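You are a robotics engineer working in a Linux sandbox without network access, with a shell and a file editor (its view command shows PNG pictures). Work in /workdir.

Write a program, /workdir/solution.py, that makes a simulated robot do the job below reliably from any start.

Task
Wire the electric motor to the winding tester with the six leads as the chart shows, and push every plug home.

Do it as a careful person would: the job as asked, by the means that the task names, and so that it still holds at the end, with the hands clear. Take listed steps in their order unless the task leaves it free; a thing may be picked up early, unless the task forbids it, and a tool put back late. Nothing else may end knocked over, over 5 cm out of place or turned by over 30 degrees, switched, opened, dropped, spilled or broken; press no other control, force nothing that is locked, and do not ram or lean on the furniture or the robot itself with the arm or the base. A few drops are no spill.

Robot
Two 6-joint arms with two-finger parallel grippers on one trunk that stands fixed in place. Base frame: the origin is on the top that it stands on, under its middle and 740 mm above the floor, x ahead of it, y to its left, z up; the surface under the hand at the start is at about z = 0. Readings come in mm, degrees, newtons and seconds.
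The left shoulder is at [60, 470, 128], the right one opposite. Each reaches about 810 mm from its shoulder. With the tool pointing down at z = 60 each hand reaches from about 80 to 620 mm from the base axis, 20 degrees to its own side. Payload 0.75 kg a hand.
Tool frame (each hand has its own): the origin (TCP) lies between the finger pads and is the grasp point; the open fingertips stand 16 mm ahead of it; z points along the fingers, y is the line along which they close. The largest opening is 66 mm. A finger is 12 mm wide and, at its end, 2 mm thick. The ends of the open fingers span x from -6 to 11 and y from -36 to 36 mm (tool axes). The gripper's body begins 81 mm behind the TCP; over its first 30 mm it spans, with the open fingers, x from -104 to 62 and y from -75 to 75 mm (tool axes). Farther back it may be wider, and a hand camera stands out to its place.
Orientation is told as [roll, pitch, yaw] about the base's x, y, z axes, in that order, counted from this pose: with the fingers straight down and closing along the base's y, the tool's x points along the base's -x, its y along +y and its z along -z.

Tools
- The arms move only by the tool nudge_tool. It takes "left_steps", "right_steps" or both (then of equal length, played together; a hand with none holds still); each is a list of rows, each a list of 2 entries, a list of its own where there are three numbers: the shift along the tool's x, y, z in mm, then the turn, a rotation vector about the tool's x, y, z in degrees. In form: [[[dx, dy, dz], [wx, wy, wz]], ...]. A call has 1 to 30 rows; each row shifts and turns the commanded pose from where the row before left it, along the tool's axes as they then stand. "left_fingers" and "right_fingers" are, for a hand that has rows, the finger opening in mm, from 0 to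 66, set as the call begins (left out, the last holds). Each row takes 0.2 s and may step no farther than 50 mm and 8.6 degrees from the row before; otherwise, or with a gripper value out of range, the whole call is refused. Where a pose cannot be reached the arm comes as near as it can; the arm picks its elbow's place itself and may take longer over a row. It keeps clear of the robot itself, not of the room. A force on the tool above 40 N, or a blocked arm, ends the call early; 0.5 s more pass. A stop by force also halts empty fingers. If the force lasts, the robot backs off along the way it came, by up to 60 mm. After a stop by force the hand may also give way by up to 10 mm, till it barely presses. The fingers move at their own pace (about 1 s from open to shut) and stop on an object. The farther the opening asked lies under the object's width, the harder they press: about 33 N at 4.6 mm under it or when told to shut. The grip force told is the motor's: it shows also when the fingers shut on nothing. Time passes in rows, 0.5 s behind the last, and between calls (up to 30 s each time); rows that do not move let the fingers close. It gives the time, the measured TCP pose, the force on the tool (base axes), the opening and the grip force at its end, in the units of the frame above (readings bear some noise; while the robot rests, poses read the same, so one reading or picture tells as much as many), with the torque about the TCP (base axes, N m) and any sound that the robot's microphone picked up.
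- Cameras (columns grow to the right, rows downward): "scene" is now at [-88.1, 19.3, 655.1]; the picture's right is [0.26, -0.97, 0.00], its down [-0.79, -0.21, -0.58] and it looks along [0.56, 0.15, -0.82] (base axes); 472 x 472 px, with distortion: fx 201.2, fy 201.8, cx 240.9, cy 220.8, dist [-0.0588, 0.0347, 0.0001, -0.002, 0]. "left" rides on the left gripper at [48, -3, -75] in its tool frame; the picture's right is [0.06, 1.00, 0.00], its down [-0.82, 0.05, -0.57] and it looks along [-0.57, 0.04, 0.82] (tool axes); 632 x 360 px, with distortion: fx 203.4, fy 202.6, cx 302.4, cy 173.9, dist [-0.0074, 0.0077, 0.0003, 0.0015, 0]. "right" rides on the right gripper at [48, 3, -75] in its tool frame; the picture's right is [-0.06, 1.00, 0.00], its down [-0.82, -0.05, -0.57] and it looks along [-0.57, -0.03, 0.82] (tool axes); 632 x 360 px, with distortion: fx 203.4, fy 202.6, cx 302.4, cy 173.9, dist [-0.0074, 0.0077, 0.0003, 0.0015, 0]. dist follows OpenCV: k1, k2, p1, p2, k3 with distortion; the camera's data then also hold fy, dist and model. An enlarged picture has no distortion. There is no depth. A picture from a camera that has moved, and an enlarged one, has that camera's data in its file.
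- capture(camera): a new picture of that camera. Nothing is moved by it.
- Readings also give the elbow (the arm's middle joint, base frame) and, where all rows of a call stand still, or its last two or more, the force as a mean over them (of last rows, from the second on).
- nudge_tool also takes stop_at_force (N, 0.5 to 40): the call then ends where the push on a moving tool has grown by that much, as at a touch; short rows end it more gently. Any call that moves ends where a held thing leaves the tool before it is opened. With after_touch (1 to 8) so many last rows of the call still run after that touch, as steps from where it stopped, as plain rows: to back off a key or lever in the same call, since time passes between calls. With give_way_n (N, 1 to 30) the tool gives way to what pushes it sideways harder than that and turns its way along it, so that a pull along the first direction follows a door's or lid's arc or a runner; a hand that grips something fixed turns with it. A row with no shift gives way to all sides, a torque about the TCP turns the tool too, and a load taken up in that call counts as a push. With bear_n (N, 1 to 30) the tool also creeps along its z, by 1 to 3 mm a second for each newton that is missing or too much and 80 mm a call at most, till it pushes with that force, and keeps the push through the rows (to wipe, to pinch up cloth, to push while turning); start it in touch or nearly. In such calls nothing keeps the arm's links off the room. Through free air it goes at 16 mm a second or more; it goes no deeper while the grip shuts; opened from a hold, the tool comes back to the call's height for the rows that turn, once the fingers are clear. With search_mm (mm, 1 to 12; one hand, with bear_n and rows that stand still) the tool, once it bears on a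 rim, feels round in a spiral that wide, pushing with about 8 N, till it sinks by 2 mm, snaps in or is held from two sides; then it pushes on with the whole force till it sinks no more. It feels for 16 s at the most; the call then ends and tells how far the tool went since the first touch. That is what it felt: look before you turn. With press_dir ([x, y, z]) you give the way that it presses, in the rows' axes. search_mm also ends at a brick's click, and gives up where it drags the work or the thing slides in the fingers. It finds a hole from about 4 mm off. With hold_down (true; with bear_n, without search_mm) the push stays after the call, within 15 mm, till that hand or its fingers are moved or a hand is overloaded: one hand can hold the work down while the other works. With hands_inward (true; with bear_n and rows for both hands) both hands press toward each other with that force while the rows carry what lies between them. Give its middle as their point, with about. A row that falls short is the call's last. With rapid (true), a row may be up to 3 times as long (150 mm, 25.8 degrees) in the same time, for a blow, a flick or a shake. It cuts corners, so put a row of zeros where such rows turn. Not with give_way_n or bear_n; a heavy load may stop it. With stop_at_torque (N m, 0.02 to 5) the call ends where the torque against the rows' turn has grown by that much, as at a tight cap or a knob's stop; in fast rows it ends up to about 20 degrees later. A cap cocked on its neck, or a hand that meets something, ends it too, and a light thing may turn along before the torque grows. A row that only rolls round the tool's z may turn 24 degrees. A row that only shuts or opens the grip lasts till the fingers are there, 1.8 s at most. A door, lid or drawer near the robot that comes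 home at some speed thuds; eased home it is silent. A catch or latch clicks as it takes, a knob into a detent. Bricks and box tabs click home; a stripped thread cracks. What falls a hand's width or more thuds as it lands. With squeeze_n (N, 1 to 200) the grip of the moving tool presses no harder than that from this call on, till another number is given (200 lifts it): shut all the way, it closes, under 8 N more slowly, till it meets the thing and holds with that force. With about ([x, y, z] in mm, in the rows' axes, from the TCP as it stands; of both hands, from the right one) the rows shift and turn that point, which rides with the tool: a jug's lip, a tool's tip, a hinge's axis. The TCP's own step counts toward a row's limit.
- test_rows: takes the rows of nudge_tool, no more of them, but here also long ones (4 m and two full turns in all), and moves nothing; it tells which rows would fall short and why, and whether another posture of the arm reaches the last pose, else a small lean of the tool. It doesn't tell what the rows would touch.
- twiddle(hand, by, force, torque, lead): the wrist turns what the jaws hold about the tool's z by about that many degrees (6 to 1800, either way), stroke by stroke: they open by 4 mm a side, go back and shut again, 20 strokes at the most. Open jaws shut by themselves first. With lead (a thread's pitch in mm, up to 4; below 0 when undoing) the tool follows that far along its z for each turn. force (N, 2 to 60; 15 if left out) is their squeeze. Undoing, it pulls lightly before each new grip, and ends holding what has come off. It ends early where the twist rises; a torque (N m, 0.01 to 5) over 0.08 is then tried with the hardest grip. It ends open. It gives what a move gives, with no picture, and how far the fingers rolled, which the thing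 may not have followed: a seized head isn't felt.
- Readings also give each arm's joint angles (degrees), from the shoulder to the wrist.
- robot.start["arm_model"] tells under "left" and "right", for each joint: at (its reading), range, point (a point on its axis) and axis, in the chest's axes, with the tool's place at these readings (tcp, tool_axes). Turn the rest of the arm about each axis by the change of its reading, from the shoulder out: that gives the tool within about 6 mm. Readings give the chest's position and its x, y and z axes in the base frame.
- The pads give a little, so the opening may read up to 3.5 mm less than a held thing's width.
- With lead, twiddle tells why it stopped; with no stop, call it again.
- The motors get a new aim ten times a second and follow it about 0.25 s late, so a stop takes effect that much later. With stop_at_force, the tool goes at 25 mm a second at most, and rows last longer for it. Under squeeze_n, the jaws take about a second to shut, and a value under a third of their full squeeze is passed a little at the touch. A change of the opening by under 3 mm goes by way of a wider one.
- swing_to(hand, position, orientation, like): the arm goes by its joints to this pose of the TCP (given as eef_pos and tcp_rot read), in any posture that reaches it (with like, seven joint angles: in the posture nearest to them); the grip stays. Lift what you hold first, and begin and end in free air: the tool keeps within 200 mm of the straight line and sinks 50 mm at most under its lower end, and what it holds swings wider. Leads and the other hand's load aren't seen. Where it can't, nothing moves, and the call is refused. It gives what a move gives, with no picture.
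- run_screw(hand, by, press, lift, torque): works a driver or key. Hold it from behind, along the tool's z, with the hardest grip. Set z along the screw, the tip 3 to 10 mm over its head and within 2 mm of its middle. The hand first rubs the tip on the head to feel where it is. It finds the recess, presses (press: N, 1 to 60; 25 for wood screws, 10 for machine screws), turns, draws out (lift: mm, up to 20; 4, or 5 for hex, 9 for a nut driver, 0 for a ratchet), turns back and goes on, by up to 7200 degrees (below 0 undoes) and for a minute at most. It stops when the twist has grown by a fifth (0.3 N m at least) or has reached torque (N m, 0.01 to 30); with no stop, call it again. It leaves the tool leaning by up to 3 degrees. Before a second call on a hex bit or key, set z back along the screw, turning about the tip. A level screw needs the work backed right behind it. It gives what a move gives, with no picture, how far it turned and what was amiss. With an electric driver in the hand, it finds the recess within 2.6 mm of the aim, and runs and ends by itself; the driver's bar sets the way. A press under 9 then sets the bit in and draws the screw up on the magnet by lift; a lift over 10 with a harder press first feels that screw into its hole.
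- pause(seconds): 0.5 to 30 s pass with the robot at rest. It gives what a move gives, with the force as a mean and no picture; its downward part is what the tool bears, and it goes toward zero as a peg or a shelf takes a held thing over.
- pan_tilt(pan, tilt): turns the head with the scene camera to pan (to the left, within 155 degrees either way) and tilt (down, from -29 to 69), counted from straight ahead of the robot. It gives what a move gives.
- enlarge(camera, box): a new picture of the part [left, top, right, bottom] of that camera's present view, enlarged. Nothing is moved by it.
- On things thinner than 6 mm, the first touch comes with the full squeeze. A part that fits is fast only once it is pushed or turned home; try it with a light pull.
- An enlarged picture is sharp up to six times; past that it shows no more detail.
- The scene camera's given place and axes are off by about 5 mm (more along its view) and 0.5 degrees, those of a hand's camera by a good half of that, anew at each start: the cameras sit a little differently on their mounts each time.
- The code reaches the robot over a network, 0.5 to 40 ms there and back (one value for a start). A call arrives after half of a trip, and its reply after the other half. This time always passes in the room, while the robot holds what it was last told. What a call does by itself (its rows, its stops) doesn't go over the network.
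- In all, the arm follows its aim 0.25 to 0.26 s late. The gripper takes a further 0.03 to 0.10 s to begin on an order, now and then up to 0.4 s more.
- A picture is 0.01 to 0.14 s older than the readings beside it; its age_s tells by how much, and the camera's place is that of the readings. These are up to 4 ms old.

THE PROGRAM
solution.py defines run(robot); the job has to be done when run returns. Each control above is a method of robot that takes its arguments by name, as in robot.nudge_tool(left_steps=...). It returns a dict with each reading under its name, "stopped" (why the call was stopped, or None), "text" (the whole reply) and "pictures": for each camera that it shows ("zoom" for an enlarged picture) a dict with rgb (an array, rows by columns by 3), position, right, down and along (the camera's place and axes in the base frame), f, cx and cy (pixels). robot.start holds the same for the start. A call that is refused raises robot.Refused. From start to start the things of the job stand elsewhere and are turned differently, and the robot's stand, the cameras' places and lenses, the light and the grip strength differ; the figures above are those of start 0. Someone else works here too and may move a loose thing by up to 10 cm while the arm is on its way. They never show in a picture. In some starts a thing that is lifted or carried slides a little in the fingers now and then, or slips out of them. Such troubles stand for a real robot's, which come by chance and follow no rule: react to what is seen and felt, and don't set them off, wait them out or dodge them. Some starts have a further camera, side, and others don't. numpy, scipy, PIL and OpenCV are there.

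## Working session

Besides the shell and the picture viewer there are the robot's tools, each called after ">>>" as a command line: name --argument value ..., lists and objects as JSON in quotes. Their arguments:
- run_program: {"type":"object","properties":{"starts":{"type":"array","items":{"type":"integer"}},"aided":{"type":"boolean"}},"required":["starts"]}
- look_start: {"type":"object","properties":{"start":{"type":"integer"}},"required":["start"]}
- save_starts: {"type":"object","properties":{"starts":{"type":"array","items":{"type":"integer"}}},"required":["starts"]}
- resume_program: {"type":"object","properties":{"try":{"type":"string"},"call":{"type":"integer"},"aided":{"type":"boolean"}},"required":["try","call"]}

Start 0 reads:
time: 0.0
left_eef_pos: [342.1, 362.9, 320.1]
left_tcp_rot: [0.2, 0.5, -0.1]
left_ft_force: [1.7, 0.2, -0.2]
left_ft_torque: [0.03, -0.02, -0.03]
left_grip_width: 66.0
left_gripper_force: 0.0
left_joint angles: [20.8, -8.2, 0.0, 81.5, 0.0, 107.3, 20.7]
left_elbow: [74.8, 464.0, 433.0]
right_eef_pos: [300.6, -470.1, 326.4]
right_tcp_rot: [-0.1, 0.3, 0.2]
right_ft_force: [-0.3, -0.2, 0.4]
right_ft_torque: [0.02, 0.02, 0.01]
right_grip_width: 66.0
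right_gripper_force: 0.1
right_joint angles: [0.1, -19.2, 0.0, 90.7, -0.1, 108.9, -0.2]
right_elbow: [18.1, -470.1, 431.1]
chest position: [0.1, 0.0, 128.2]
chest axes: [[1.0, 0.0, 0.0], [0.0, 1.0, 0.0], [0.0, 0.0, 1.0]]
head pan, tilt: [15.0, 54.7]
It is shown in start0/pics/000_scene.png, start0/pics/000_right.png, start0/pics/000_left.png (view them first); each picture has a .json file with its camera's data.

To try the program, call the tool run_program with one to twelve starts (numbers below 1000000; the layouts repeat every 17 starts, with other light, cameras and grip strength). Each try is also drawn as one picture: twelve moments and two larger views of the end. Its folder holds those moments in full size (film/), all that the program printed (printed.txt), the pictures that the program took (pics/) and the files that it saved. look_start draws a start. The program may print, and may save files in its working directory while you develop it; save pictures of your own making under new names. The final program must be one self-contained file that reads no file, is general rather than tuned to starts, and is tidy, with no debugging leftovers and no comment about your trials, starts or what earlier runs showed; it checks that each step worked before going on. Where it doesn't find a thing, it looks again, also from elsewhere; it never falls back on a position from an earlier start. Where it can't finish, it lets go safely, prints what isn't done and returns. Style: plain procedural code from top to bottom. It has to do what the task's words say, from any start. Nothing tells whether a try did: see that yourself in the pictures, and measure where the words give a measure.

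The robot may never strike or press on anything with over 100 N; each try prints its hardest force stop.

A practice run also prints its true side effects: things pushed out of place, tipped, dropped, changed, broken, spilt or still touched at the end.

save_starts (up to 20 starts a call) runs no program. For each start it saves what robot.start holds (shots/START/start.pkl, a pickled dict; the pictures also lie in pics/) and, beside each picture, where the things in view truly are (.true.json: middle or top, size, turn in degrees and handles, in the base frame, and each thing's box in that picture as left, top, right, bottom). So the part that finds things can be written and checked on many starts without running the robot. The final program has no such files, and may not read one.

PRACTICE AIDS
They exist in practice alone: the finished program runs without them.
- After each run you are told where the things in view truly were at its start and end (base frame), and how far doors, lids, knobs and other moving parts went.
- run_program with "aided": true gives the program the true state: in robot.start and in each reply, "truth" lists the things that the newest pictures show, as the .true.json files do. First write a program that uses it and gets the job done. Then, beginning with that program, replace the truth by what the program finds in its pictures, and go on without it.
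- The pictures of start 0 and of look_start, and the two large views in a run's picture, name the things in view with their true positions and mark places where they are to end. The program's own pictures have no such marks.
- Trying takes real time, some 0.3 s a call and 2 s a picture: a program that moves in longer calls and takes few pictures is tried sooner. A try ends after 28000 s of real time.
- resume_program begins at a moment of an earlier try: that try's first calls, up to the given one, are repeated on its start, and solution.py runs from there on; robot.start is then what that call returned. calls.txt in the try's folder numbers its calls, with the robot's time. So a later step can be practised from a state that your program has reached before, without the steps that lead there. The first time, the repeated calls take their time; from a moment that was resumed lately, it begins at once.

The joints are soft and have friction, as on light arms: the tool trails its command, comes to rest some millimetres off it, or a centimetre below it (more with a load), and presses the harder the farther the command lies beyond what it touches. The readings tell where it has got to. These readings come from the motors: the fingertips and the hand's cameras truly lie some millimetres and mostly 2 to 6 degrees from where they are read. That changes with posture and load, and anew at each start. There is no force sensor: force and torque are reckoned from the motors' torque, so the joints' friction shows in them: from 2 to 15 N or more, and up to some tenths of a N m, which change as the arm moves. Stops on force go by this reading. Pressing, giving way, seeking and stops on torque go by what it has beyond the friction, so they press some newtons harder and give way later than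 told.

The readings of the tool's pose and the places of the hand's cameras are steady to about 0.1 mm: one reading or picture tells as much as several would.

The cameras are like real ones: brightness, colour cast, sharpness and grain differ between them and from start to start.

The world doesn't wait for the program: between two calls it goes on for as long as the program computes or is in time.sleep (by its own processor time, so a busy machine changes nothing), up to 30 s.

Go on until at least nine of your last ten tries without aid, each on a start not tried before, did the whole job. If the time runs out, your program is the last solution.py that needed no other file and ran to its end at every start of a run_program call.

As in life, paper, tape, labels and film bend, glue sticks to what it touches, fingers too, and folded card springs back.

```bash
cd /workdir; ls -laR . | head -50; nproc; free -g; python3 -c "import cv2, numpy, scipy; print(cv2.__version__, numpy.__version__, scipy.__version__)"; for f in start0/pics/*.json; do echo $f; cat $f; echo; done
```

```text
.:
total 16
drwxr-xr-x  4 agent agent 4096 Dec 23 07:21 .
drwxr-xr-x 22 root  root  4096 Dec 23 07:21 ..
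drwxr-xr-x  2 agent agent 4096 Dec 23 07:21 pics
drwxr-xr-x  3 agent agent 4096 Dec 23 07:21 start0

./pics:
total 8
drwxr-xr-x 2 agent agent 4096 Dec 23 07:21 .
drwxr-xr-x 4 agent agent 4096 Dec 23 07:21 ..

./start0:
total 12
drwxr-xr-x 3 agent agent 4096 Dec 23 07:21 .
drwxr-xr-x 4 agent agent 4096 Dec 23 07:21 ..
drwxr-xr-x 2 agent agent 4096 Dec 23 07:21 pics

./start0/pics:
total 984
drwxr-xr-x 2 agent agent   4096 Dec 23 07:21 .
drwxr-xr-x 3 agent agent   4096 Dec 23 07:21 ..
-rw-r--r-- 1 agent agent    273 Jan  1  1970 000_left.json
-rw-r--r-- 1 agent agent 305862 Jan  1  1970 000_left.png
-rw-r--r-- 1 agent agent    276 Jan  1  1970 000_right.json
-rw-r--r-- 1 agent agent 353858 Jan  1  1970 000_right.png
-rw-r--r-- 1 agent agent    271 Jan  1  1970 000_scene.json
-rw-r--r-- 1 agent agent 321944 Jan  1  1970 000_scene.png
2
               total        used        free      shared  buff/cache   available
Mem:               3           0           3           0           0           3
Swap:              0           0           0
4.12.0 2.3.5 1.16.1
start0/pics/000_left.json
{"position": [295.3, 359.4, 394.9], "right": [-0.0594, 0.9982, 0.0053], "down": [0.8218, 0.0458, 0.5679], "along": [0.5668, 0.0381, -0.8231], "f": 203.4, "cx": 302.4, "cy": 173.9, "fy": 202.6, "dist": [-0.0074, 0.0077, 0.0003, 0.0015, 0], "model": "radial", "age_s": 0.045}
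start0/pics/000_right.json
{"position": [253.9, -467.6, 402.7], "right": [0.0548, 0.9985, -0.0014], "down": [0.8202, -0.0442, 0.5703], "along": [0.5694, -0.0324, -0.8214], "f": 203.4, "cx": 302.4, "cy": 173.9, "fy": 202.6, "dist": [-0.0074, 0.0077, 0.0003, 0.0015, 0], "model": "radial", "age_s": 0.043}
start0/pics/000_scene.json
{"position": [-88.1, 19.3, 655.1], "right": [0.2594, -0.9658, 0.0], "down": [-0.7883, -0.2117, -0.5778], "along": [0.558, 0.1498, -0.8162], "f": 201.2, "cx": 240.9, "cy": 220.8, "fy": 201.8, "dist": [-0.0588, 0.0347, 0.0001, -0.002, 0], "model": "radial", "age_s": 0.018}
```

View /workdir/start0/pics/000_scene.png

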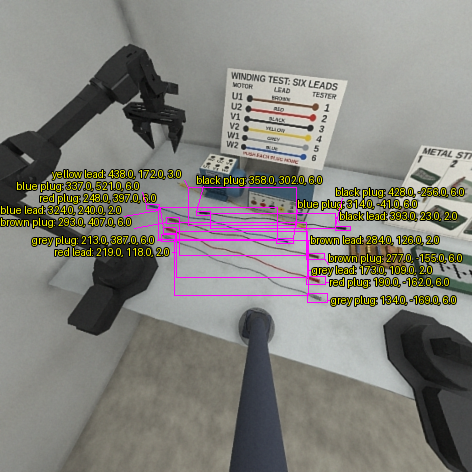

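View /workdir/start0/pics/000_right.png

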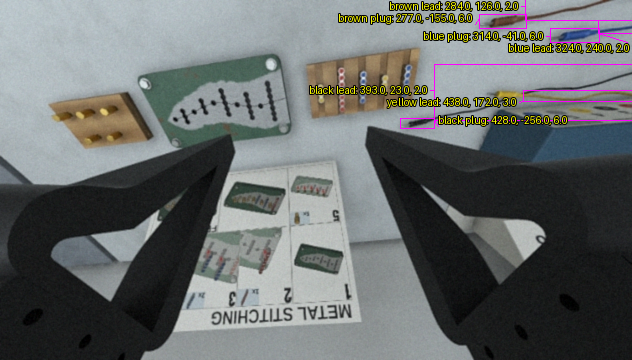

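View /workdir/start0/pics/000_left.png

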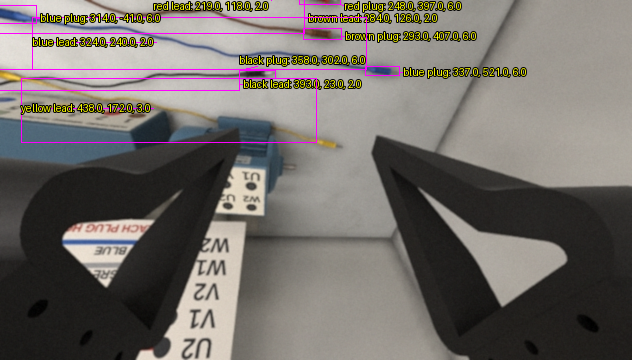

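>>> save_starts --starts '[0,1,2,3,4,5,6,7,8,9,10,11,12,13,14,15,16]'

```text
shots/0: start.pkl, pics/000_scene.true.json, pics/000_right.true.json, pics/000_left.true.json
shots/1: start.pkl, pics/000_scene.true.json, pics/000_right.true.json, pics/000_left.true.json
shots/2: start.pkl, pics/000_scene.true.json, pics/000_right.true.json, pics/000_left.true.json, pics/000_side.true.json
shots/3: start.pkl, pics/000_scene.true.json, pics/000_right.true.json, pics/000_left.true.json, pics/000_side.true.json
shots/4: start.pkl, pics/000_scene.true.json, pics/000_right.true.json, pics/000_left.true.json
shots/5: start.pkl, pics/000_scene.true.json, pics/000_right.true.json, pics/000_left.true.json, pics/000_side.true.json
shots/6: start.pkl, pics/000_scene.true.json, pics/000_right.true.json, pics/000_left.true.json
shots/7: start.pkl, pics/000_scene.true.json, pics/000_right.true.json, pics/000_left.true.json, pics/000_side.true.json
shots/8: start.pkl, pics/000_scene.true.json, pics/000_right.true.json, pics/000_left.true.json, pics/000_side.true.json
shots/9: start.pkl, pics/000_scene.true.json, pics/000_right.true.json, pics/000_left.true.json, pics/000_side.true.json
shots/10: start.pkl, pics/000_scene.true.json, pics/000_right.true.json, pics/000_left.true.json, pics/000_side.true.json
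shots/11: start.pkl, pics/000_scene.true.json, pics/000_right.true.json, pics/000_left.true.json, pics/000_side.true.json
shots/12: start.pkl, pics/000_scene.true.json, pics/000_right.true.json, pics/000_left.true.json, pics/000_side.true.json
shots/13: start.pkl, pics/000_scene.true.json, pics/000_right.true.json, pics/000_left.true.json
shots/14: start.pkl, pics/000_scene.true.json, pics/000_right.true.json, pics/000_left.true.json, pics/000_side.true.json
shots/15: start.pkl, pics/000_scene.true.json, pics/000_right.true.json, pics/000_left.true.json, pics/000_side.true.json
shots/16: start.pkl, pics/000_scene.true.json, pics/000_right.true.json, pics/000_left.true.json, pics/000_side.true.json
```

>>> look_start --start 1

```text
time: 0.0
left_eef_pos: [302.2, 185.5, 308.4]
left_tcp_rot: [0.4, 0.3, 0.0]
left_ft_force: [0.2, 0.1, 0.2]
left_ft_torque: [0.02, 0.02, -0.02]
left_grip_width: 66.0
left_gripper_force: 0.0
left_joint angles: [49.6, 5.6, 0.0, 67.5, 0.0, 107.4, 49.5]
left_elbow: [116.8, 403.1, 421.0]
right_eef_pos: [287.4, -37.2, 264.1]
right_tcp_rot: [-0.6, 0.5, 0.2]
right_ft_force: [-0.5, 0.6, 0.2]
right_ft_torque: [0.0, -0.04, 0.02]
right_grip_width: 66.0
right_gripper_force: 0.0
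right_joint angles: [62.2, 33.9, 0.0, 32.6, 0.2, 114.3, 62.1]
right_elbow: [161.1, -277.8, 343.8]
chest position: [-0.0, -0.1, 128.0]
chest axes: [[1.0, 0.0004, 0.0], [-0.0004, 1.0, 0.0], [0.0, 0.0, 1.0]]
head pan, tilt: [-3.3, 57.8]
pictures: runs/002_start1/pics/000_scene.png, runs/002_start1/pics/000_right.png, runs/002_start1/pics/000_left.png
```

```bash
cd /workdir; ls -R shots/2; cat shots/0/pics/000_scene.true.json; echo; python3 -c "
import pickle
d=pickle.load(open('shots/2/start.pkl','rb'))
for k,v in d.items():
    if k=='pictures':
        for c,p in v.items():
            print(c,{a:(b if a!='rgb' else b.shape) for a,b in p.items()})
    else: print(k,repr(v))
"
```

```text
shots/2:
pics
start.pkl

shots/2/pics:
000_left.json
000_left.png
000_left.true.json
000_right.json
000_right.png
000_right.true.json
000_scene.json
000_scene.png
000_scene.true.json
000_side.json
000_side.png
000_side.true.json
{"time_s": 0.0, "things": [{"name": "grey lead", "centre": [173.0, 109.0, 2.0], "corners": [[138.0, -141.0, 6.0], [138.0, -141.0, 6.0], [209.0, 358.0, 6.0], [209.0, 358.0, 6.0]], "top_z": 6.0, "box": [174, 240, 308, 295]}, {"name": "grey plug", "centre": [213.0, 387.0, 6.0], "size": [12.0, 12.0, 62.0], "yaw": 171.0, "tilt": 90, "foot_top_z": [0.0, 12.0], "box": [161, 234, 175, 241]}, {"name": "grey plug", "centre": [134.0, -169.0, 6.0], "size": [12.0, 12.0, 62.0], "yaw": 170.0, "tilt": 90, "foot_top_z": [0.0, 12.0], "box": [307, 293, 327, 302]}, {"name": "red lead", "centre": [219.0, 118.0, 2.0], "corners": [[193.0, -133.0, 6.0], [193.0, -133.0, 6.0], [245.0, 368.0, 6.0], [245.0, 368.0, 6.0]], "top_z": 6.0, "box": [176, 231, 307, 277]}, {"name": "red plug", "centre": [248.0, 397.0, 6.0], "size": [12.0, 12.0, 62.0], "yaw": 173.0, "tilt": 90, "foot_top_z": [0.0,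 12.0], "box": [163, 227, 176, 233]}, {"name": "red plug", "centre": [190.0, -162.0, 6.0], "size": [12.0, 12.0, 62.0], "yaw": 173.0, "tilt": 90, "foot_top_z": [0.0, 12.0], "box": [306, 276, 325, 284]}, {"name": "brown lead", "centre": [284.0, 126.0, 2.0], "corners": [[292.0, 378.0, 6.0], [278.0, -126.0, 6.0], [278.0, -126.0, 6.0], [292.0, 378.0, 6.0]], "top_z": 6.0, "box": [179, 222, 306, 255]}, {"name": "brown plug", "centre": [293.0, 407.0, 6.0], "size": [12.0, 12.0, 62.0], "yaw": 177.0, "tilt": 90, "foot_top_z": [0.0, 12.0], "box": [166, 217, 179, 223]}, {"name": "brown plug", "centre": [277.0, -155.0, 6.0], "size": [12.0, 12.0, 62.0], "yaw": 177.0, "tilt": 90, "foot_top_z": [0.0, 12.0], "box": [306, 253, 324, 259]}, {"name": "blue lead", "centre": [324.0, 240.0, 2.0], "corners": [[315.0, -12.0, 6.0], [315.0, -12.0, 6.0], [336.0, 492.0, 6.0], [336.0, 492.0, 6.0]], "top_z": 6.0, "box": [158, 207, 277, 239]}, {"name": "blue plug", "centre": [337.0, 521.0, 6.0], "size": [12.0, 12.0, 62.0], "yaw": 177.0, "tilt": 90, "foot_top_z": [0.0, 12.0], "box": [146, 204, 159, 209]}, {"name": "blue plug", "centre": [314.0, -41.0, 6.0], "size": [12.0, 12.0, 62.0], "yaw": 177.0, "tilt": 90, "foot_top_z": [0.0, 12.0], "box": [276, 238, 293, 243]}, {"name": "black lead", "centre": [393.0, 23.0, 2.0], "corners": [[362.0, 273.0, 6.0], [424.0, -227.0, 6.0], [424.0, -227.0, 6.0], [362.0, 273.0, 6.0]], "top_z": 6.0, "box": [210, 213, 335, 228]}, {"name": "black plug", "centre": [358.0, 302.0, 6.0], "size": [12.0, 12.0, 62.0], "yaw": -174.0, "tilt": 90, "foot_top_z": [0.0, 12.0], "box": [196, 211, 210, 215]}, {"name": "black plug", "centre": [428.0, -256.0, 6.0], "size": [12.0, 12.0, 62.0], "yaw": -174.0, "tilt": 90, "foot_top_z": [0.0, 12.0], "box": [335, 226, 350, 230]}, {"name": "yellow lead",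 "centre": [438.0, 172.0, 3.0], "corners": [[398.0, -78.0, 7.0], [398.0, -78.0, 7.0], [479.0, 421.0, 6.0], [479.0, 421.0, 6.0]], "top_z": 7.0, "box": [188, 187, 296, 225]}]}
stopped None
text 'time: 0.0\nleft_eef_pos: [283.4, 307.9, 344.4]\nleft_tcp_rot: [0.3, 0.5, 0.0]\nleft_ft_force: [-0.5, 0.1, 0.0]\nleft_ft_torque: [-0.01, 0.0, 0.03]\nleft_grip_width: 66.0\nleft_gripper_force: 0.0\nleft_joint angles: [35.9, -11.4, 0.0, 79.9, 0.1, 112.2, 35.9]\nleft_elbow: [59.0, 471.1, 433.9]\nright_eef_pos: [300.6, -470.0, 326.0]\nright_tcp_rot: [-0.1, 0.4, -0.1]\nright_ft_force: [-0.8, 0.0, 0.4]\nright_ft_torque: [0.0, 0.01, 0.01]\nright_grip_width: 66.0\nright_gripper_force: 0.1\nright_joint angles: [0.1, -19.2, 0.0, 90.8, -0.1, 108.9, 0.2]\nright_elbow: [18.0, -470.0, 431.0]\nchest position: [0.2, 0.0, 127.9]\nchest axes: [[1.0, 0.0, 0.0], [0.0, 1.0, 0.0], [0.0, 0.0, 1.0]]'
time 0.0
left_eef_pos [283.4, 307.9, 344.4]
left_tcp_rot [0.3, 0.5, 0.0]
left_ft_force [-0.5, 0.1, 0.0]
left_ft_torque [-0.01, 0.0, 0.03]
left_grip_width 66.0
left_gripper_force 0.0
left_joint angles [35.9, -11.4, 0.0, 79.9, 0.1, 112.2, 35.9]
left_elbow [59.0, 471.1, 433.9]
right_eef_pos [300.6, -470.0, 326.0]
right_tcp_rot [-0.1, 0.4, -0.1]
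right_ft_force [-0.8, 0.0, 0.4]
right_ft_torque [0.0, 0.01, 0.01]
right_grip_width 66.0
right_gripper_force 0.1
right_joint angles [0.1, -19.2, 0.0, 90.8, -0.1, 108.9, 0.2]
right_elbow [18.0, -470.0, 431.0]
chest position [0.2, 0.0, 127.9]
chest axes [[1.0, 0.0, 0.0], [0.0, 1.0, 0.0], [0.0, 0.0, 1.0]]
scene {'position': array([-2325.8, -3184.8,  1385.9]), 'right': array([ 0.9456, -0.3253,  0.    ]), 'down': array([ 0.0547,  0.1589, -0.9858]), 'along': array([0.3207, 0.9321, 0.1681]), 'f': 314.6, 'cx': 240.9, 'cy': 220.8, 'fy': 315.6, 'dist': array([-0.0588,  0.0347,  0.0001, -0.002 ,  0.    ]), 'model': 'radial', 'age_s': 0.056, 'rgb': (472, 472, 3)}
right {'position': array([ 253.6, -467.5,  402.3]), 'right': array([ 0.0625,  0.9981, -0.0032]), 'down': array([ 0.8209, -0.0495,  0.569 ]), 'along': array([ 0.5678, -0.0382, -0.8223]), 'f': 203.4, 'cx': 302.4, 'cy': 173.9, 'fy': 202.6, 'dist': array([-0.0074,  0.0077,  0.0003,  0.0015,  0.    ]), 'model': 'radial', 'age_s': 0.034, 'rgb': (360, 632, 3)}
left {'position': array([236.4, 304.1, 419.2]), 'right': array([-0.0591,  0.9982,  0.0054]), 'down': array([0.8216, 0.0455, 0.5682]), 'along': array([ 0.567 ,  0.0381, -0.8229]), 'f': 203.4, 'cx': 302.4, 'cy': 173.9, 'fy': 202.6, 'dist': array([-0.0074,  0.0077,  0.0003,  0.0015,  0.    ]), 'model': 'radial', 'age_s': 0.026, 'rgb': (360, 632, 3)}
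side {'position': array([-1359.6, -3544.2,  1385.3]), 'right': array([0.9925, 0.1222, 0.    ]), 'down': array([-0.0017,  0.0138, -0.9999]), 'along': array([-0.1222,  0.9924,  0.0139]), 'f': 239.8, 'cx': 224.0, 'cy': 180.0, 'age_s': 0.094, 'rgb': (360, 448, 3)}
arm_model {'left': {'at': [35.91, -11.42, 0.0, 79.87, 0.08, 112.18, 35.89], 'range': [[-175.0, 175.0], [-104.0, 70.0], [0.0, 0.0], [2.0, 178.0], [-175.0, 175.0], [-105.0, 126.0], [-175.0, 175.0]], 'point': [[60.0, 470.0, -48.0], [60.0, 470.0, 0.0], [60.0, 470.0, 0.0], [59.2, 470.6, 305.9], [209.8, 361.5, 379.4], [285.1, 307.0, 416.1], [284.1, 307.5, 311.4]], 'axis': [[0.0, 0.0, -1.0], [0.5865, 0.8099, 0.0], [0.0, 0.0, 0.0], [0.5865, 0.8099, 0.0], [-0.7533, 0.5455, -0.3674], [0.587, 0.8096, -0.0013], [0.0096, -0.0053, 0.9999]], 'slides': [False, False, False, False, False, False, False], 'tcp': [283.3, 308.0, 216.4], 'tool_axes': [[-1.0, 0.0001, 0.0088], [0.0001, 1.0, 0.0053], [-0.0088, 0.0053, -0.9999]]}, 'right': {'at': [0.12, -19.19, 0.0, 90.76, -0.15, 108.92, 0.16], 'range': [[-175.0, 175.0], [-104.0, 70.0], [0.0, 0.0], [2.0, 178.0], [-175.0, 175.0], [-105.0, 126.0], [-175.0, 175.0]], 'point': [[60.0, -470.0, -48.0], [60.0, -470.0, 0.0], [60.0, -470.0, 0.0], [17.6, -470.1, 302.9], [207.4, -469.7, 366.2], [302.3, -469.5, 397.8], [301.4, -469.7, 293.0]], 'axis': [[0.0, 0.0, 1.0], [-0.0021, 1.0, 0.0], [0.0, 0.0, 0.0], [-0.0021, 1.0, 0.0], [0.9487, 0.002, 0.3161], [-0.0013, 1.0, -0.0024], [-0.0086, -0.0025, -1.0]], 'slides': [False, False, False, False, False, False, False], 'tcp': [300.6, -470.0, 198.0], 'tool_axes': [[-1.0, 0.0022, 0.0078], [0.0022, 1.0, -0.0025], [-0.0078, -0.0025, -1.0]]}}
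```

View /workdir/runs/002_start1/pics/000_scene.png

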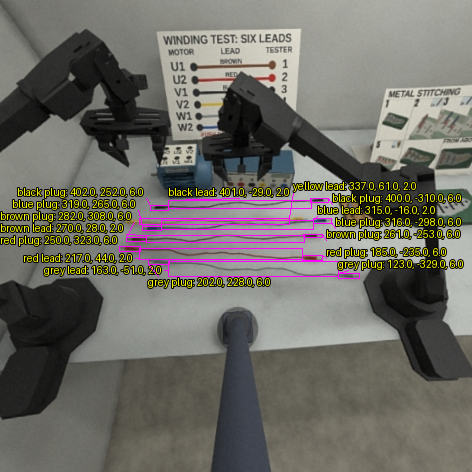

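```bash
cd /workdir; python3 -c "
import pickle, numpy as np, cv2
ims=[]
for s in range(17):
    d=pickle.load(open(f'shots/{s}/start.pkl','rb'))
    print(s,d['left_eef_pos'],d['left_tcp_rot'],d['right_eef_pos'],d['right_tcp_rot'],d.get('head pan, tilt'),d['chest position'])
    for c,p in d['pictures'].items():
        print('    ',c,p['position'],p['along'],p['f'],p['cx'],p['cy'],p.get('dist'),p['rgb'].shape)
    im=d['pictures']['scene']['rgb'][:,:,::-1].copy()
    im=cv2.resize(im,(472,472))
    cv2.putText(im,str(s),(5,25),0,1,(0,0,255),2)
    ims.append(im)
ims.append(ims[0]*0)
import os
os.makedirs('v',exist_ok=True)
cv2.imwrite('v/m1.png',np.vstack([np.hstack(ims[i:i+3]) for i in (0,3,6)]))
cv2.imwrite('v/m2.png',np.vstack([np.hstack(ims[i:i+3]) for i in (9,12,15)]))
"
```

```text
0 [342.1, 362.9, 320.1] [0.2, 0.5, -0.1] [300.6, -470.1, 326.4] [-0.1, 0.3, 0.2] [15.0, 54.7] [0.1, 0.0, 128.2]
     scene [-88.1  19.3 655.1] [ 0.558   0.1498 -0.8162] 201.2 240.9 220.8 [-0.0588  0.0347  0.0001 -0.002   0.    ] (472, 472, 3)
     right [ 253.9 -467.6  402.7] [ 0.5694 -0.0324 -0.8214] 203.4 302.4 173.9 [-0.0074  0.0077  0.0003  0.0015  0.    ] (360, 632, 3)
     left [295.3 359.4 394.9] [ 0.5668  0.0381 -0.8231] 203.4 302.4 173.9 [-0.0074  0.0077  0.0003  0.0015  0.    ] (360, 632, 3)
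1 [302.2, 185.5, 308.4] [0.4, 0.3, 0.0] [287.4, -37.2, 264.1] [-0.6, 0.5, 0.2] [-3.3, 57.8] [-0.0, -0.1, 128.0]
     scene [-89.1  -4.1 651.2] [ 0.532  -0.03   -0.8462] 230.4 240.9 220.8 [-0.0588  0.0347  0.0001 -0.002   0.    ] (472, 472, 3)
     right [240.2 -34.3 340.6] [ 0.5674 -0.0404 -0.8225] 203.4 302.4 173.9 [-0.0074  0.0077  0.0003  0.0015  0.    ] (360, 632, 3)
     left [255.1 181.4 382.9] [ 0.5691  0.0404 -0.8212] 203.4 302.4 173.9 [-0.0074  0.0077  0.0003  0.0015  0.    ] (360, 632, 3)
2 [283.4, 307.9, 344.4] [0.3, 0.5, 0.0] [300.6, -470.0, 326.0] [-0.1, 0.4, -0.1] None [0.2, 0.0, 127.9]
     scene [-2325.8 -3184.8  1385.9] [0.3207 0.9321 0.1681] 314.6 240.9 220.8 [-0.0588  0.0347  0.0001 -0.002   0.    ] (472, 472, 3)
     right [ 253.6 -467.5  402.3] [ 0.5678 -0.0382 -0.8223] 203.4 302.4 173.9 [-0.0074  0.0077  0.0003  0.0015  0.    ] (360, 632, 3)
     left [236.4 304.1 419.2] [ 0.567   0.0381 -0.8229] 203.4 302.4 173.9 [-0.0074  0.0077  0.0003  0.0015  0.    ] (360, 632, 3)
     side [-1359.6 -3544.2  1385.3] [-0.1222  0.9924  0.0139] 239.8 224.0 180.0 None (360, 448, 3)
3 [303.6, 182.6, 265.3] [0.5, 0.4, 0.0] [340.9, -97.3, 263.8] [-0.6, 0.5, 0.1] [1.6, 54.3] [0.1, -0.1, 128.0]
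     scene [-85.1   2.  655.6] [ 0.5831  0.0161 -0.8122] 239.2 240.9 220.8 [-0.0588  0.0347  0.0001 -0.002   0.    ] (472, 472, 3)
     right [293.5 -93.1 339.8] [ 0.5656 -0.0436 -0.8235] 203.4 302.4 173.9 [-0.0074  0.0077  0.0003  0.0015  0.    ] (360, 632, 3)
     left [256.1 179.  340.4] [ 0.5664  0.0411 -0.8231] 203.4 302.4 173.9 [-0.0074  0.0077  0.0003  0.0015  0.    ] (360, 632, 3)
     side [  632.5 -3115.6  1583.4] [-0.5879  0.7039 -0.3986] 246.9 224.0 180.0 None (360, 448, 3)
4 [300.9, 187.9, 304.5] [0.5, 0.4, 0.1] [287.7, -34.7, 264.2] [-0.7, 0.4, 0.1] [1.8, 48.6] [-0.0, 0.0, 127.9]
     scene [-79.4   2.5 663.4] [ 0.6614  0.0212 -0.7497] 255.0 240.9 220.8 [-0.0588  0.0347  0.0001 -0.002   0.    ] (472, 472, 3)
     right [240.2 -32.1 340.1] [ 0.5673 -0.0431 -0.8224] 203.4 302.4 173.9 [-0.0074  0.0077  0.0003  0.0015  0.    ] (360, 632, 3)
     left [254.2 183.9 379.5] [ 0.5666  0.0425 -0.8229] 203.4 302.4 173.9 [-0.0074  0.0077  0.0003  0.0015  0.    ] (360, 632, 3)
5 [386.0, 317.2, 265.8] [0.4, 0.6, 0.0] [279.4, -78.2, 295.1] [-0.5, 0.2, 0.0] [2.7, 55.4] [-0.1, -0.0, 128.0]
     scene [-86.4   3.5 654.2] [ 0.5673  0.027  -0.8231] 243.9 240.9 220.8 [-0.0588  0.0347  0.0001 -0.002   0.    ] (472, 472, 3)
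     right [232.7 -74.4 371.1] [ 0.5707 -0.0418 -0.8201] 203.4 302.4 173.9 [-0.0074  0.0077  0.0003  0.0015  0.    ] (360, 632, 3)
     left [339.3 314.2 340.6] [ 0.5653  0.0394 -0.8239] 203.4 302.4 173.9 [-0.0074  0.0077  0.0003  0.0015  0.    ] (360, 632, 3)
     side [   44.8 -3456.7  1545.6] [-0.4685  0.8028 -0.3688] 239.5 224.0 180.0 None (360, 448, 3)
6 [299.4, 189.3, 266.3] [0.4, 0.3, -0.1] [342.0, -93.3, 264.1] [-0.6, 0.5, 0.1] [-3.6, 63.5] [-0.0, 0.0, 128.2]
     scene [-96.   -4.  644.4] [ 0.4449 -0.0277 -0.8952] 206.2 240.9 220.8 [-0.0588  0.0347  0.0001 -0.002   0.    ] (472, 472, 3)
     right [294.7 -89.3 340.4] [ 0.5677 -0.0442 -0.8221] 203.4 302.4 173.9 [-0.0074  0.0077  0.0003  0.0015  0.    ] (360, 632, 3)
     left [252.2 185.9 341.2] [ 0.5691  0.0376 -0.8214] 203.4 302.4 173.9 [-0.0074  0.0077  0.0003  0.0015  0.    ] (360, 632, 3)
7 [304.1, 182.5, 265.6] [0.5, 0.4, 0.0] [342.4, -91.1, 263.8] [-0.7, 0.5, 0.1] [7.4, 61.4] [-0.1, 0.1, 128.0]
     scene [-93.8   8.6 646.9] [ 0.4752  0.0621 -0.8777] 211.7 240.9 220.8 [-0.0588  0.0347  0.0001 -0.002   0.    ] (472, 472, 3)
     right [296.  -86.6 340. ] [ 0.5667 -0.0443 -0.8227] 203.4 302.4 173.9 [-0.0074  0.0077  0.0003  0.0015  0.    ] (360, 632, 3)
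     left [257.5 179.7 340.2] [ 0.5684  0.0422 -0.8216] 203.4 302.4 173.9 [-0.0074  0.0077  0.0003  0.0015  0.    ] (360, 632, 3)
     side [  359.3 -3308.4  1504.1] [-0.5386  0.7624 -0.3586] 241.8 224.0 180.0 None (360, 448, 3)
8 [287.7, 207.4, 297.8] [0.5, 0.4, 0.0] [340.7, -98.6, 264.0] [-0.5, 0.5, 0.2] [0.5, 58.3] [0.0, -0.0, 128.1]
     scene [-8.950e+01  6.000e-01  6.506e+02] [ 0.5257  0.0051 -0.8507] 247.3 240.9 220.8 [-0.0588  0.0347  0.0001 -0.002   0.    ] (472, 472, 3)
     right [293.9 -96.2 340.6] [ 0.5661 -0.04   -0.8234] 203.4 302.4 173.9 [-0.0074  0.0077  0.0003  0.0015  0.    ] (360, 632, 3)
     left [240.9 203.2 372.3] [ 0.568   0.0418 -0.8219] 203.4 302.4 173.9 [-0.0074  0.0077  0.0003  0.0015  0.    ] (360, 632, 3)
     side [  242.2 -3368.2  1558.6] [-0.5099  0.7745 -0.3744] 242.4 224.0 180.0 None (360, 448, 3)
9 [289.4, 204.8, 307.3] [0.4, 0.3, 0.0] [285.7, -51.6, 264.5] [-0.6, 0.4, 0.2] [7.0, 53.6] [-0.1, -0.0, 127.9]
     scene [-84.9   9.3 656.6] [ 0.5893  0.073  -0.8046] 196.7 240.9 220.8 [-0.0588  0.0347  0.0001 -0.002   0.    ] (472, 472, 3)
     right [237.8 -48.2 340.5] [ 0.5687 -0.0393 -0.8217] 203.4 302.4 173.9 [-0.0074  0.0077  0.0003  0.0015  0.    ] (360, 632, 3)
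     left [241.8 201.2 382.3] [ 0.5688  0.0426 -0.8213] 203.4 302.4 173.9 [-0.0074  0.0077  0.0003  0.0015  0.    ] (360, 632, 3)
     side [    6.7 -3446.9  1414.9] [-0.466   0.8233 -0.3241] 238.4 224.0 180.0 None (360, 448, 3)
10 [281.9, 215.8, 305.1] [0.5, 0.3, 0.1] [285.3, -54.5, 264.5] [-0.6, 0.4, 0.1] [-0.4, 48.0] [-0.0, 0.1, 128.0]
     scene [-7.890e+01 -6.000e-01  6.641e+02] [ 0.6686 -0.0044 -0.7436] 200.9 240.9 220.8 [-0.0588  0.0347  0.0001 -0.002   0.    ] (472, 472, 3)
     right [238.4 -50.1 340.6] [ 0.5693 -0.0437 -0.821 ] 203.4 302.4 173.9 [-0.0074  0.0077  0.0003  0.0015  0.    ] (360, 632, 3)
     left [234.5 212.7 379.8] [ 0.5693  0.0406 -0.8211] 203.4 302.4 173.9 [-0.0074  0.0077  0.0003  0.0015  0.    ] (360, 632, 3)
     side [  215.9 -3399.7  1587.8] [-0.5003  0.7767 -0.3827] 244.5 224.0 180.0 None (360, 448, 3)
11 [312.0, 167.4, 300.0] [0.5, 0.4, -0.1] [283.4, -63.4, 290.6] [-0.7, 0.4, 0.1] [-6.0, 56.3] [-0.1, 0.1, 127.9]
     scene [-87.7  -7.7 653. ] [ 0.5514 -0.0583 -0.8322] 194.2 240.9 220.8 [-0.0588  0.0347  0.0001 -0.002   0.    ] (472, 472, 3)
     right [236.4 -58.8 367.2] [ 0.5675 -0.0424 -0.8223] 203.4 302.4 173.9 [-0.0074  0.0077  0.0003  0.0015  0.    ] (360, 632, 3)
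     left [264.6 164.5 374.7] [ 0.568   0.0406 -0.822 ] 203.4 302.4 173.9 [-0.0074  0.0077  0.0003  0.0015  0.    ] (360, 632, 3)
     side [ -173.3 -3515.5  1582.7] [-0.422   0.8202 -0.3862] 239.7 224.0 180.0 None (360, 448, 3)
12 [343.7, 239.5, 265.6] [0.4, 0.4, 0.1] [339.2, -103.0, 265.1] [-0.5, 0.3, 0.1] None [-0.1, 0.0, 128.0]
     scene [-1343.5 -3619.3  1520.6] [-0.1202  0.99   -0.0744] 256.5 240.9 220.8 [-0.0588  0.0347  0.0001 -0.002   0.    ] (472, 472, 3)
     right [ 293.  -100.1  341.4] [ 0.5682 -0.0411 -0.8218] 203.4 302.4 173.9 [-0.0074  0.0077  0.0003  0.0015  0.    ] (360, 632, 3)
     left [297.3 235.6 340.5] [ 0.5675  0.0411 -0.8224] 203.4 302.4 173.9 [-0.0074  0.0077  0.0003  0.0015  0.    ] (360, 632, 3)
     side [ -317.1 -3578.2  1519.6] [-0.3884  0.8474 -0.3621] 237.3 224.0 180.0 None (360, 448, 3)
13 [415.2, 379.6, 265.2] [0.3, 0.7, -0.1] [300.5, -469.9, 326.0] [-0.1, 0.5, 0.1] [3.6, 54.1] [-0.1, 0.0, 128.0]
     scene [-85.1   4.8 655.9] [ 0.5849  0.0367 -0.8103] 206.2 240.9 220.8 [-0.0588  0.0347  0.0001 -0.002   0.    ] (472, 472, 3)
     right [ 253.1 -467.9  402.4] [ 0.5673 -0.0338 -0.8228] 203.4 302.4 173.9 [-0.0074  0.0077  0.0003  0.0015  0.    ] (360, 632, 3)
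     left [368.3 375.7 340.3] [ 0.5646  0.0384 -0.8245] 203.4 302.4 173.9 [-0.0074  0.0077  0.0003  0.0015  0.    ] (360, 632, 3)
14 [279.6, 218.0, 292.6] [0.5, 0.4, 0.0] [286.9, -44.5, 264.4] [-0.6, 0.3, 0.1] [-0.6, 61.2] [-0.1, -0.0, 127.9]
     scene [-93.1  -0.8 647. ] [ 0.4815 -0.0049 -0.8765] 196.4 240.9 220.8 [-0.0588  0.0347  0.0001 -0.002   0.    ] (472, 472, 3)
     right [240.6 -41.3 340.7] [ 0.5685 -0.0432 -0.8216] 203.4 302.4 173.9 [-0.0074  0.0077  0.0003  0.0015  0.    ] (360, 632, 3)
     left [233.3 214.3 367.1] [ 0.5679  0.0403 -0.8221] 203.4 302.4 173.9 [-0.0074  0.0077  0.0003  0.0015  0.    ] (360, 632, 3)
     side [  657.8 -3535.7  1579.6] [-0.5527  0.7594 -0.3433] 278.3 224.0 180.0 None (360, 448, 3)
15 [283.8, 211.8, 307.5] [0.2, 0.4, -0.1] [300.3, -470.1, 326.1] [-0.1, 0.4, 0.2] [3.5, 55.4] [0.0, -0.0, 128.0]
     scene [-86.4   4.5 654.3] [ 0.5671  0.035  -0.8229] 214.3 240.9 220.8 [-0.0588  0.0347  0.0001 -0.002   0.    ] (472, 472, 3)
     right [ 254.1 -467.2  402.6] [ 0.5686 -0.032  -0.822 ] 203.4 302.4 173.9 [-0.0074  0.0077  0.0003  0.0015  0.    ] (360, 632, 3)
     left [237.5 208.8 382.1] [ 0.5683  0.0385 -0.822 ] 203.4 302.4 173.9 [-0.0074  0.0077  0.0003  0.0015  0.    ] (360, 632, 3)
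     side [-1137.1 -3616.5  1445.2] [-0.2067  0.9764 -0.0626] 248.2 224.0 180.0 None (360, 448, 3)
16 [324.2, 265.0, 266.6] [0.4, 0.3, 0.0] [284.8, -56.0, 263.4] [-0.7, 0.4, 0.2] [2.7, 60.8] [-0.2, 0.0, 128.1]
     scene [-92.6   3.2 647.5] [ 0.487   0.0236 -0.8731] 237.0 240.9 220.8 [-0.0588  0.0347  0.0001 -0.002   0.    ] (472, 472, 3)
     right [237.7 -53.3 339.8] [ 0.5674 -0.0427 -0.8223] 203.4 302.4 173.9 [-0.0074  0.0077  0.0003  0.0015  0.    ] (360, 632, 3)
     left [277.1 261.1 341.2] [ 0.5683  0.0401 -0.8219] 203.4 302.4 173.9 [-0.0074  0.0077  0.0003  0.0015  0.    ] (360, 632, 3)
     side [-2419.4 -3262.1  1496.8] [0.3067 0.9461 0.104 ] 271.1 224.0 180.0 None (360, 448, 3)
```

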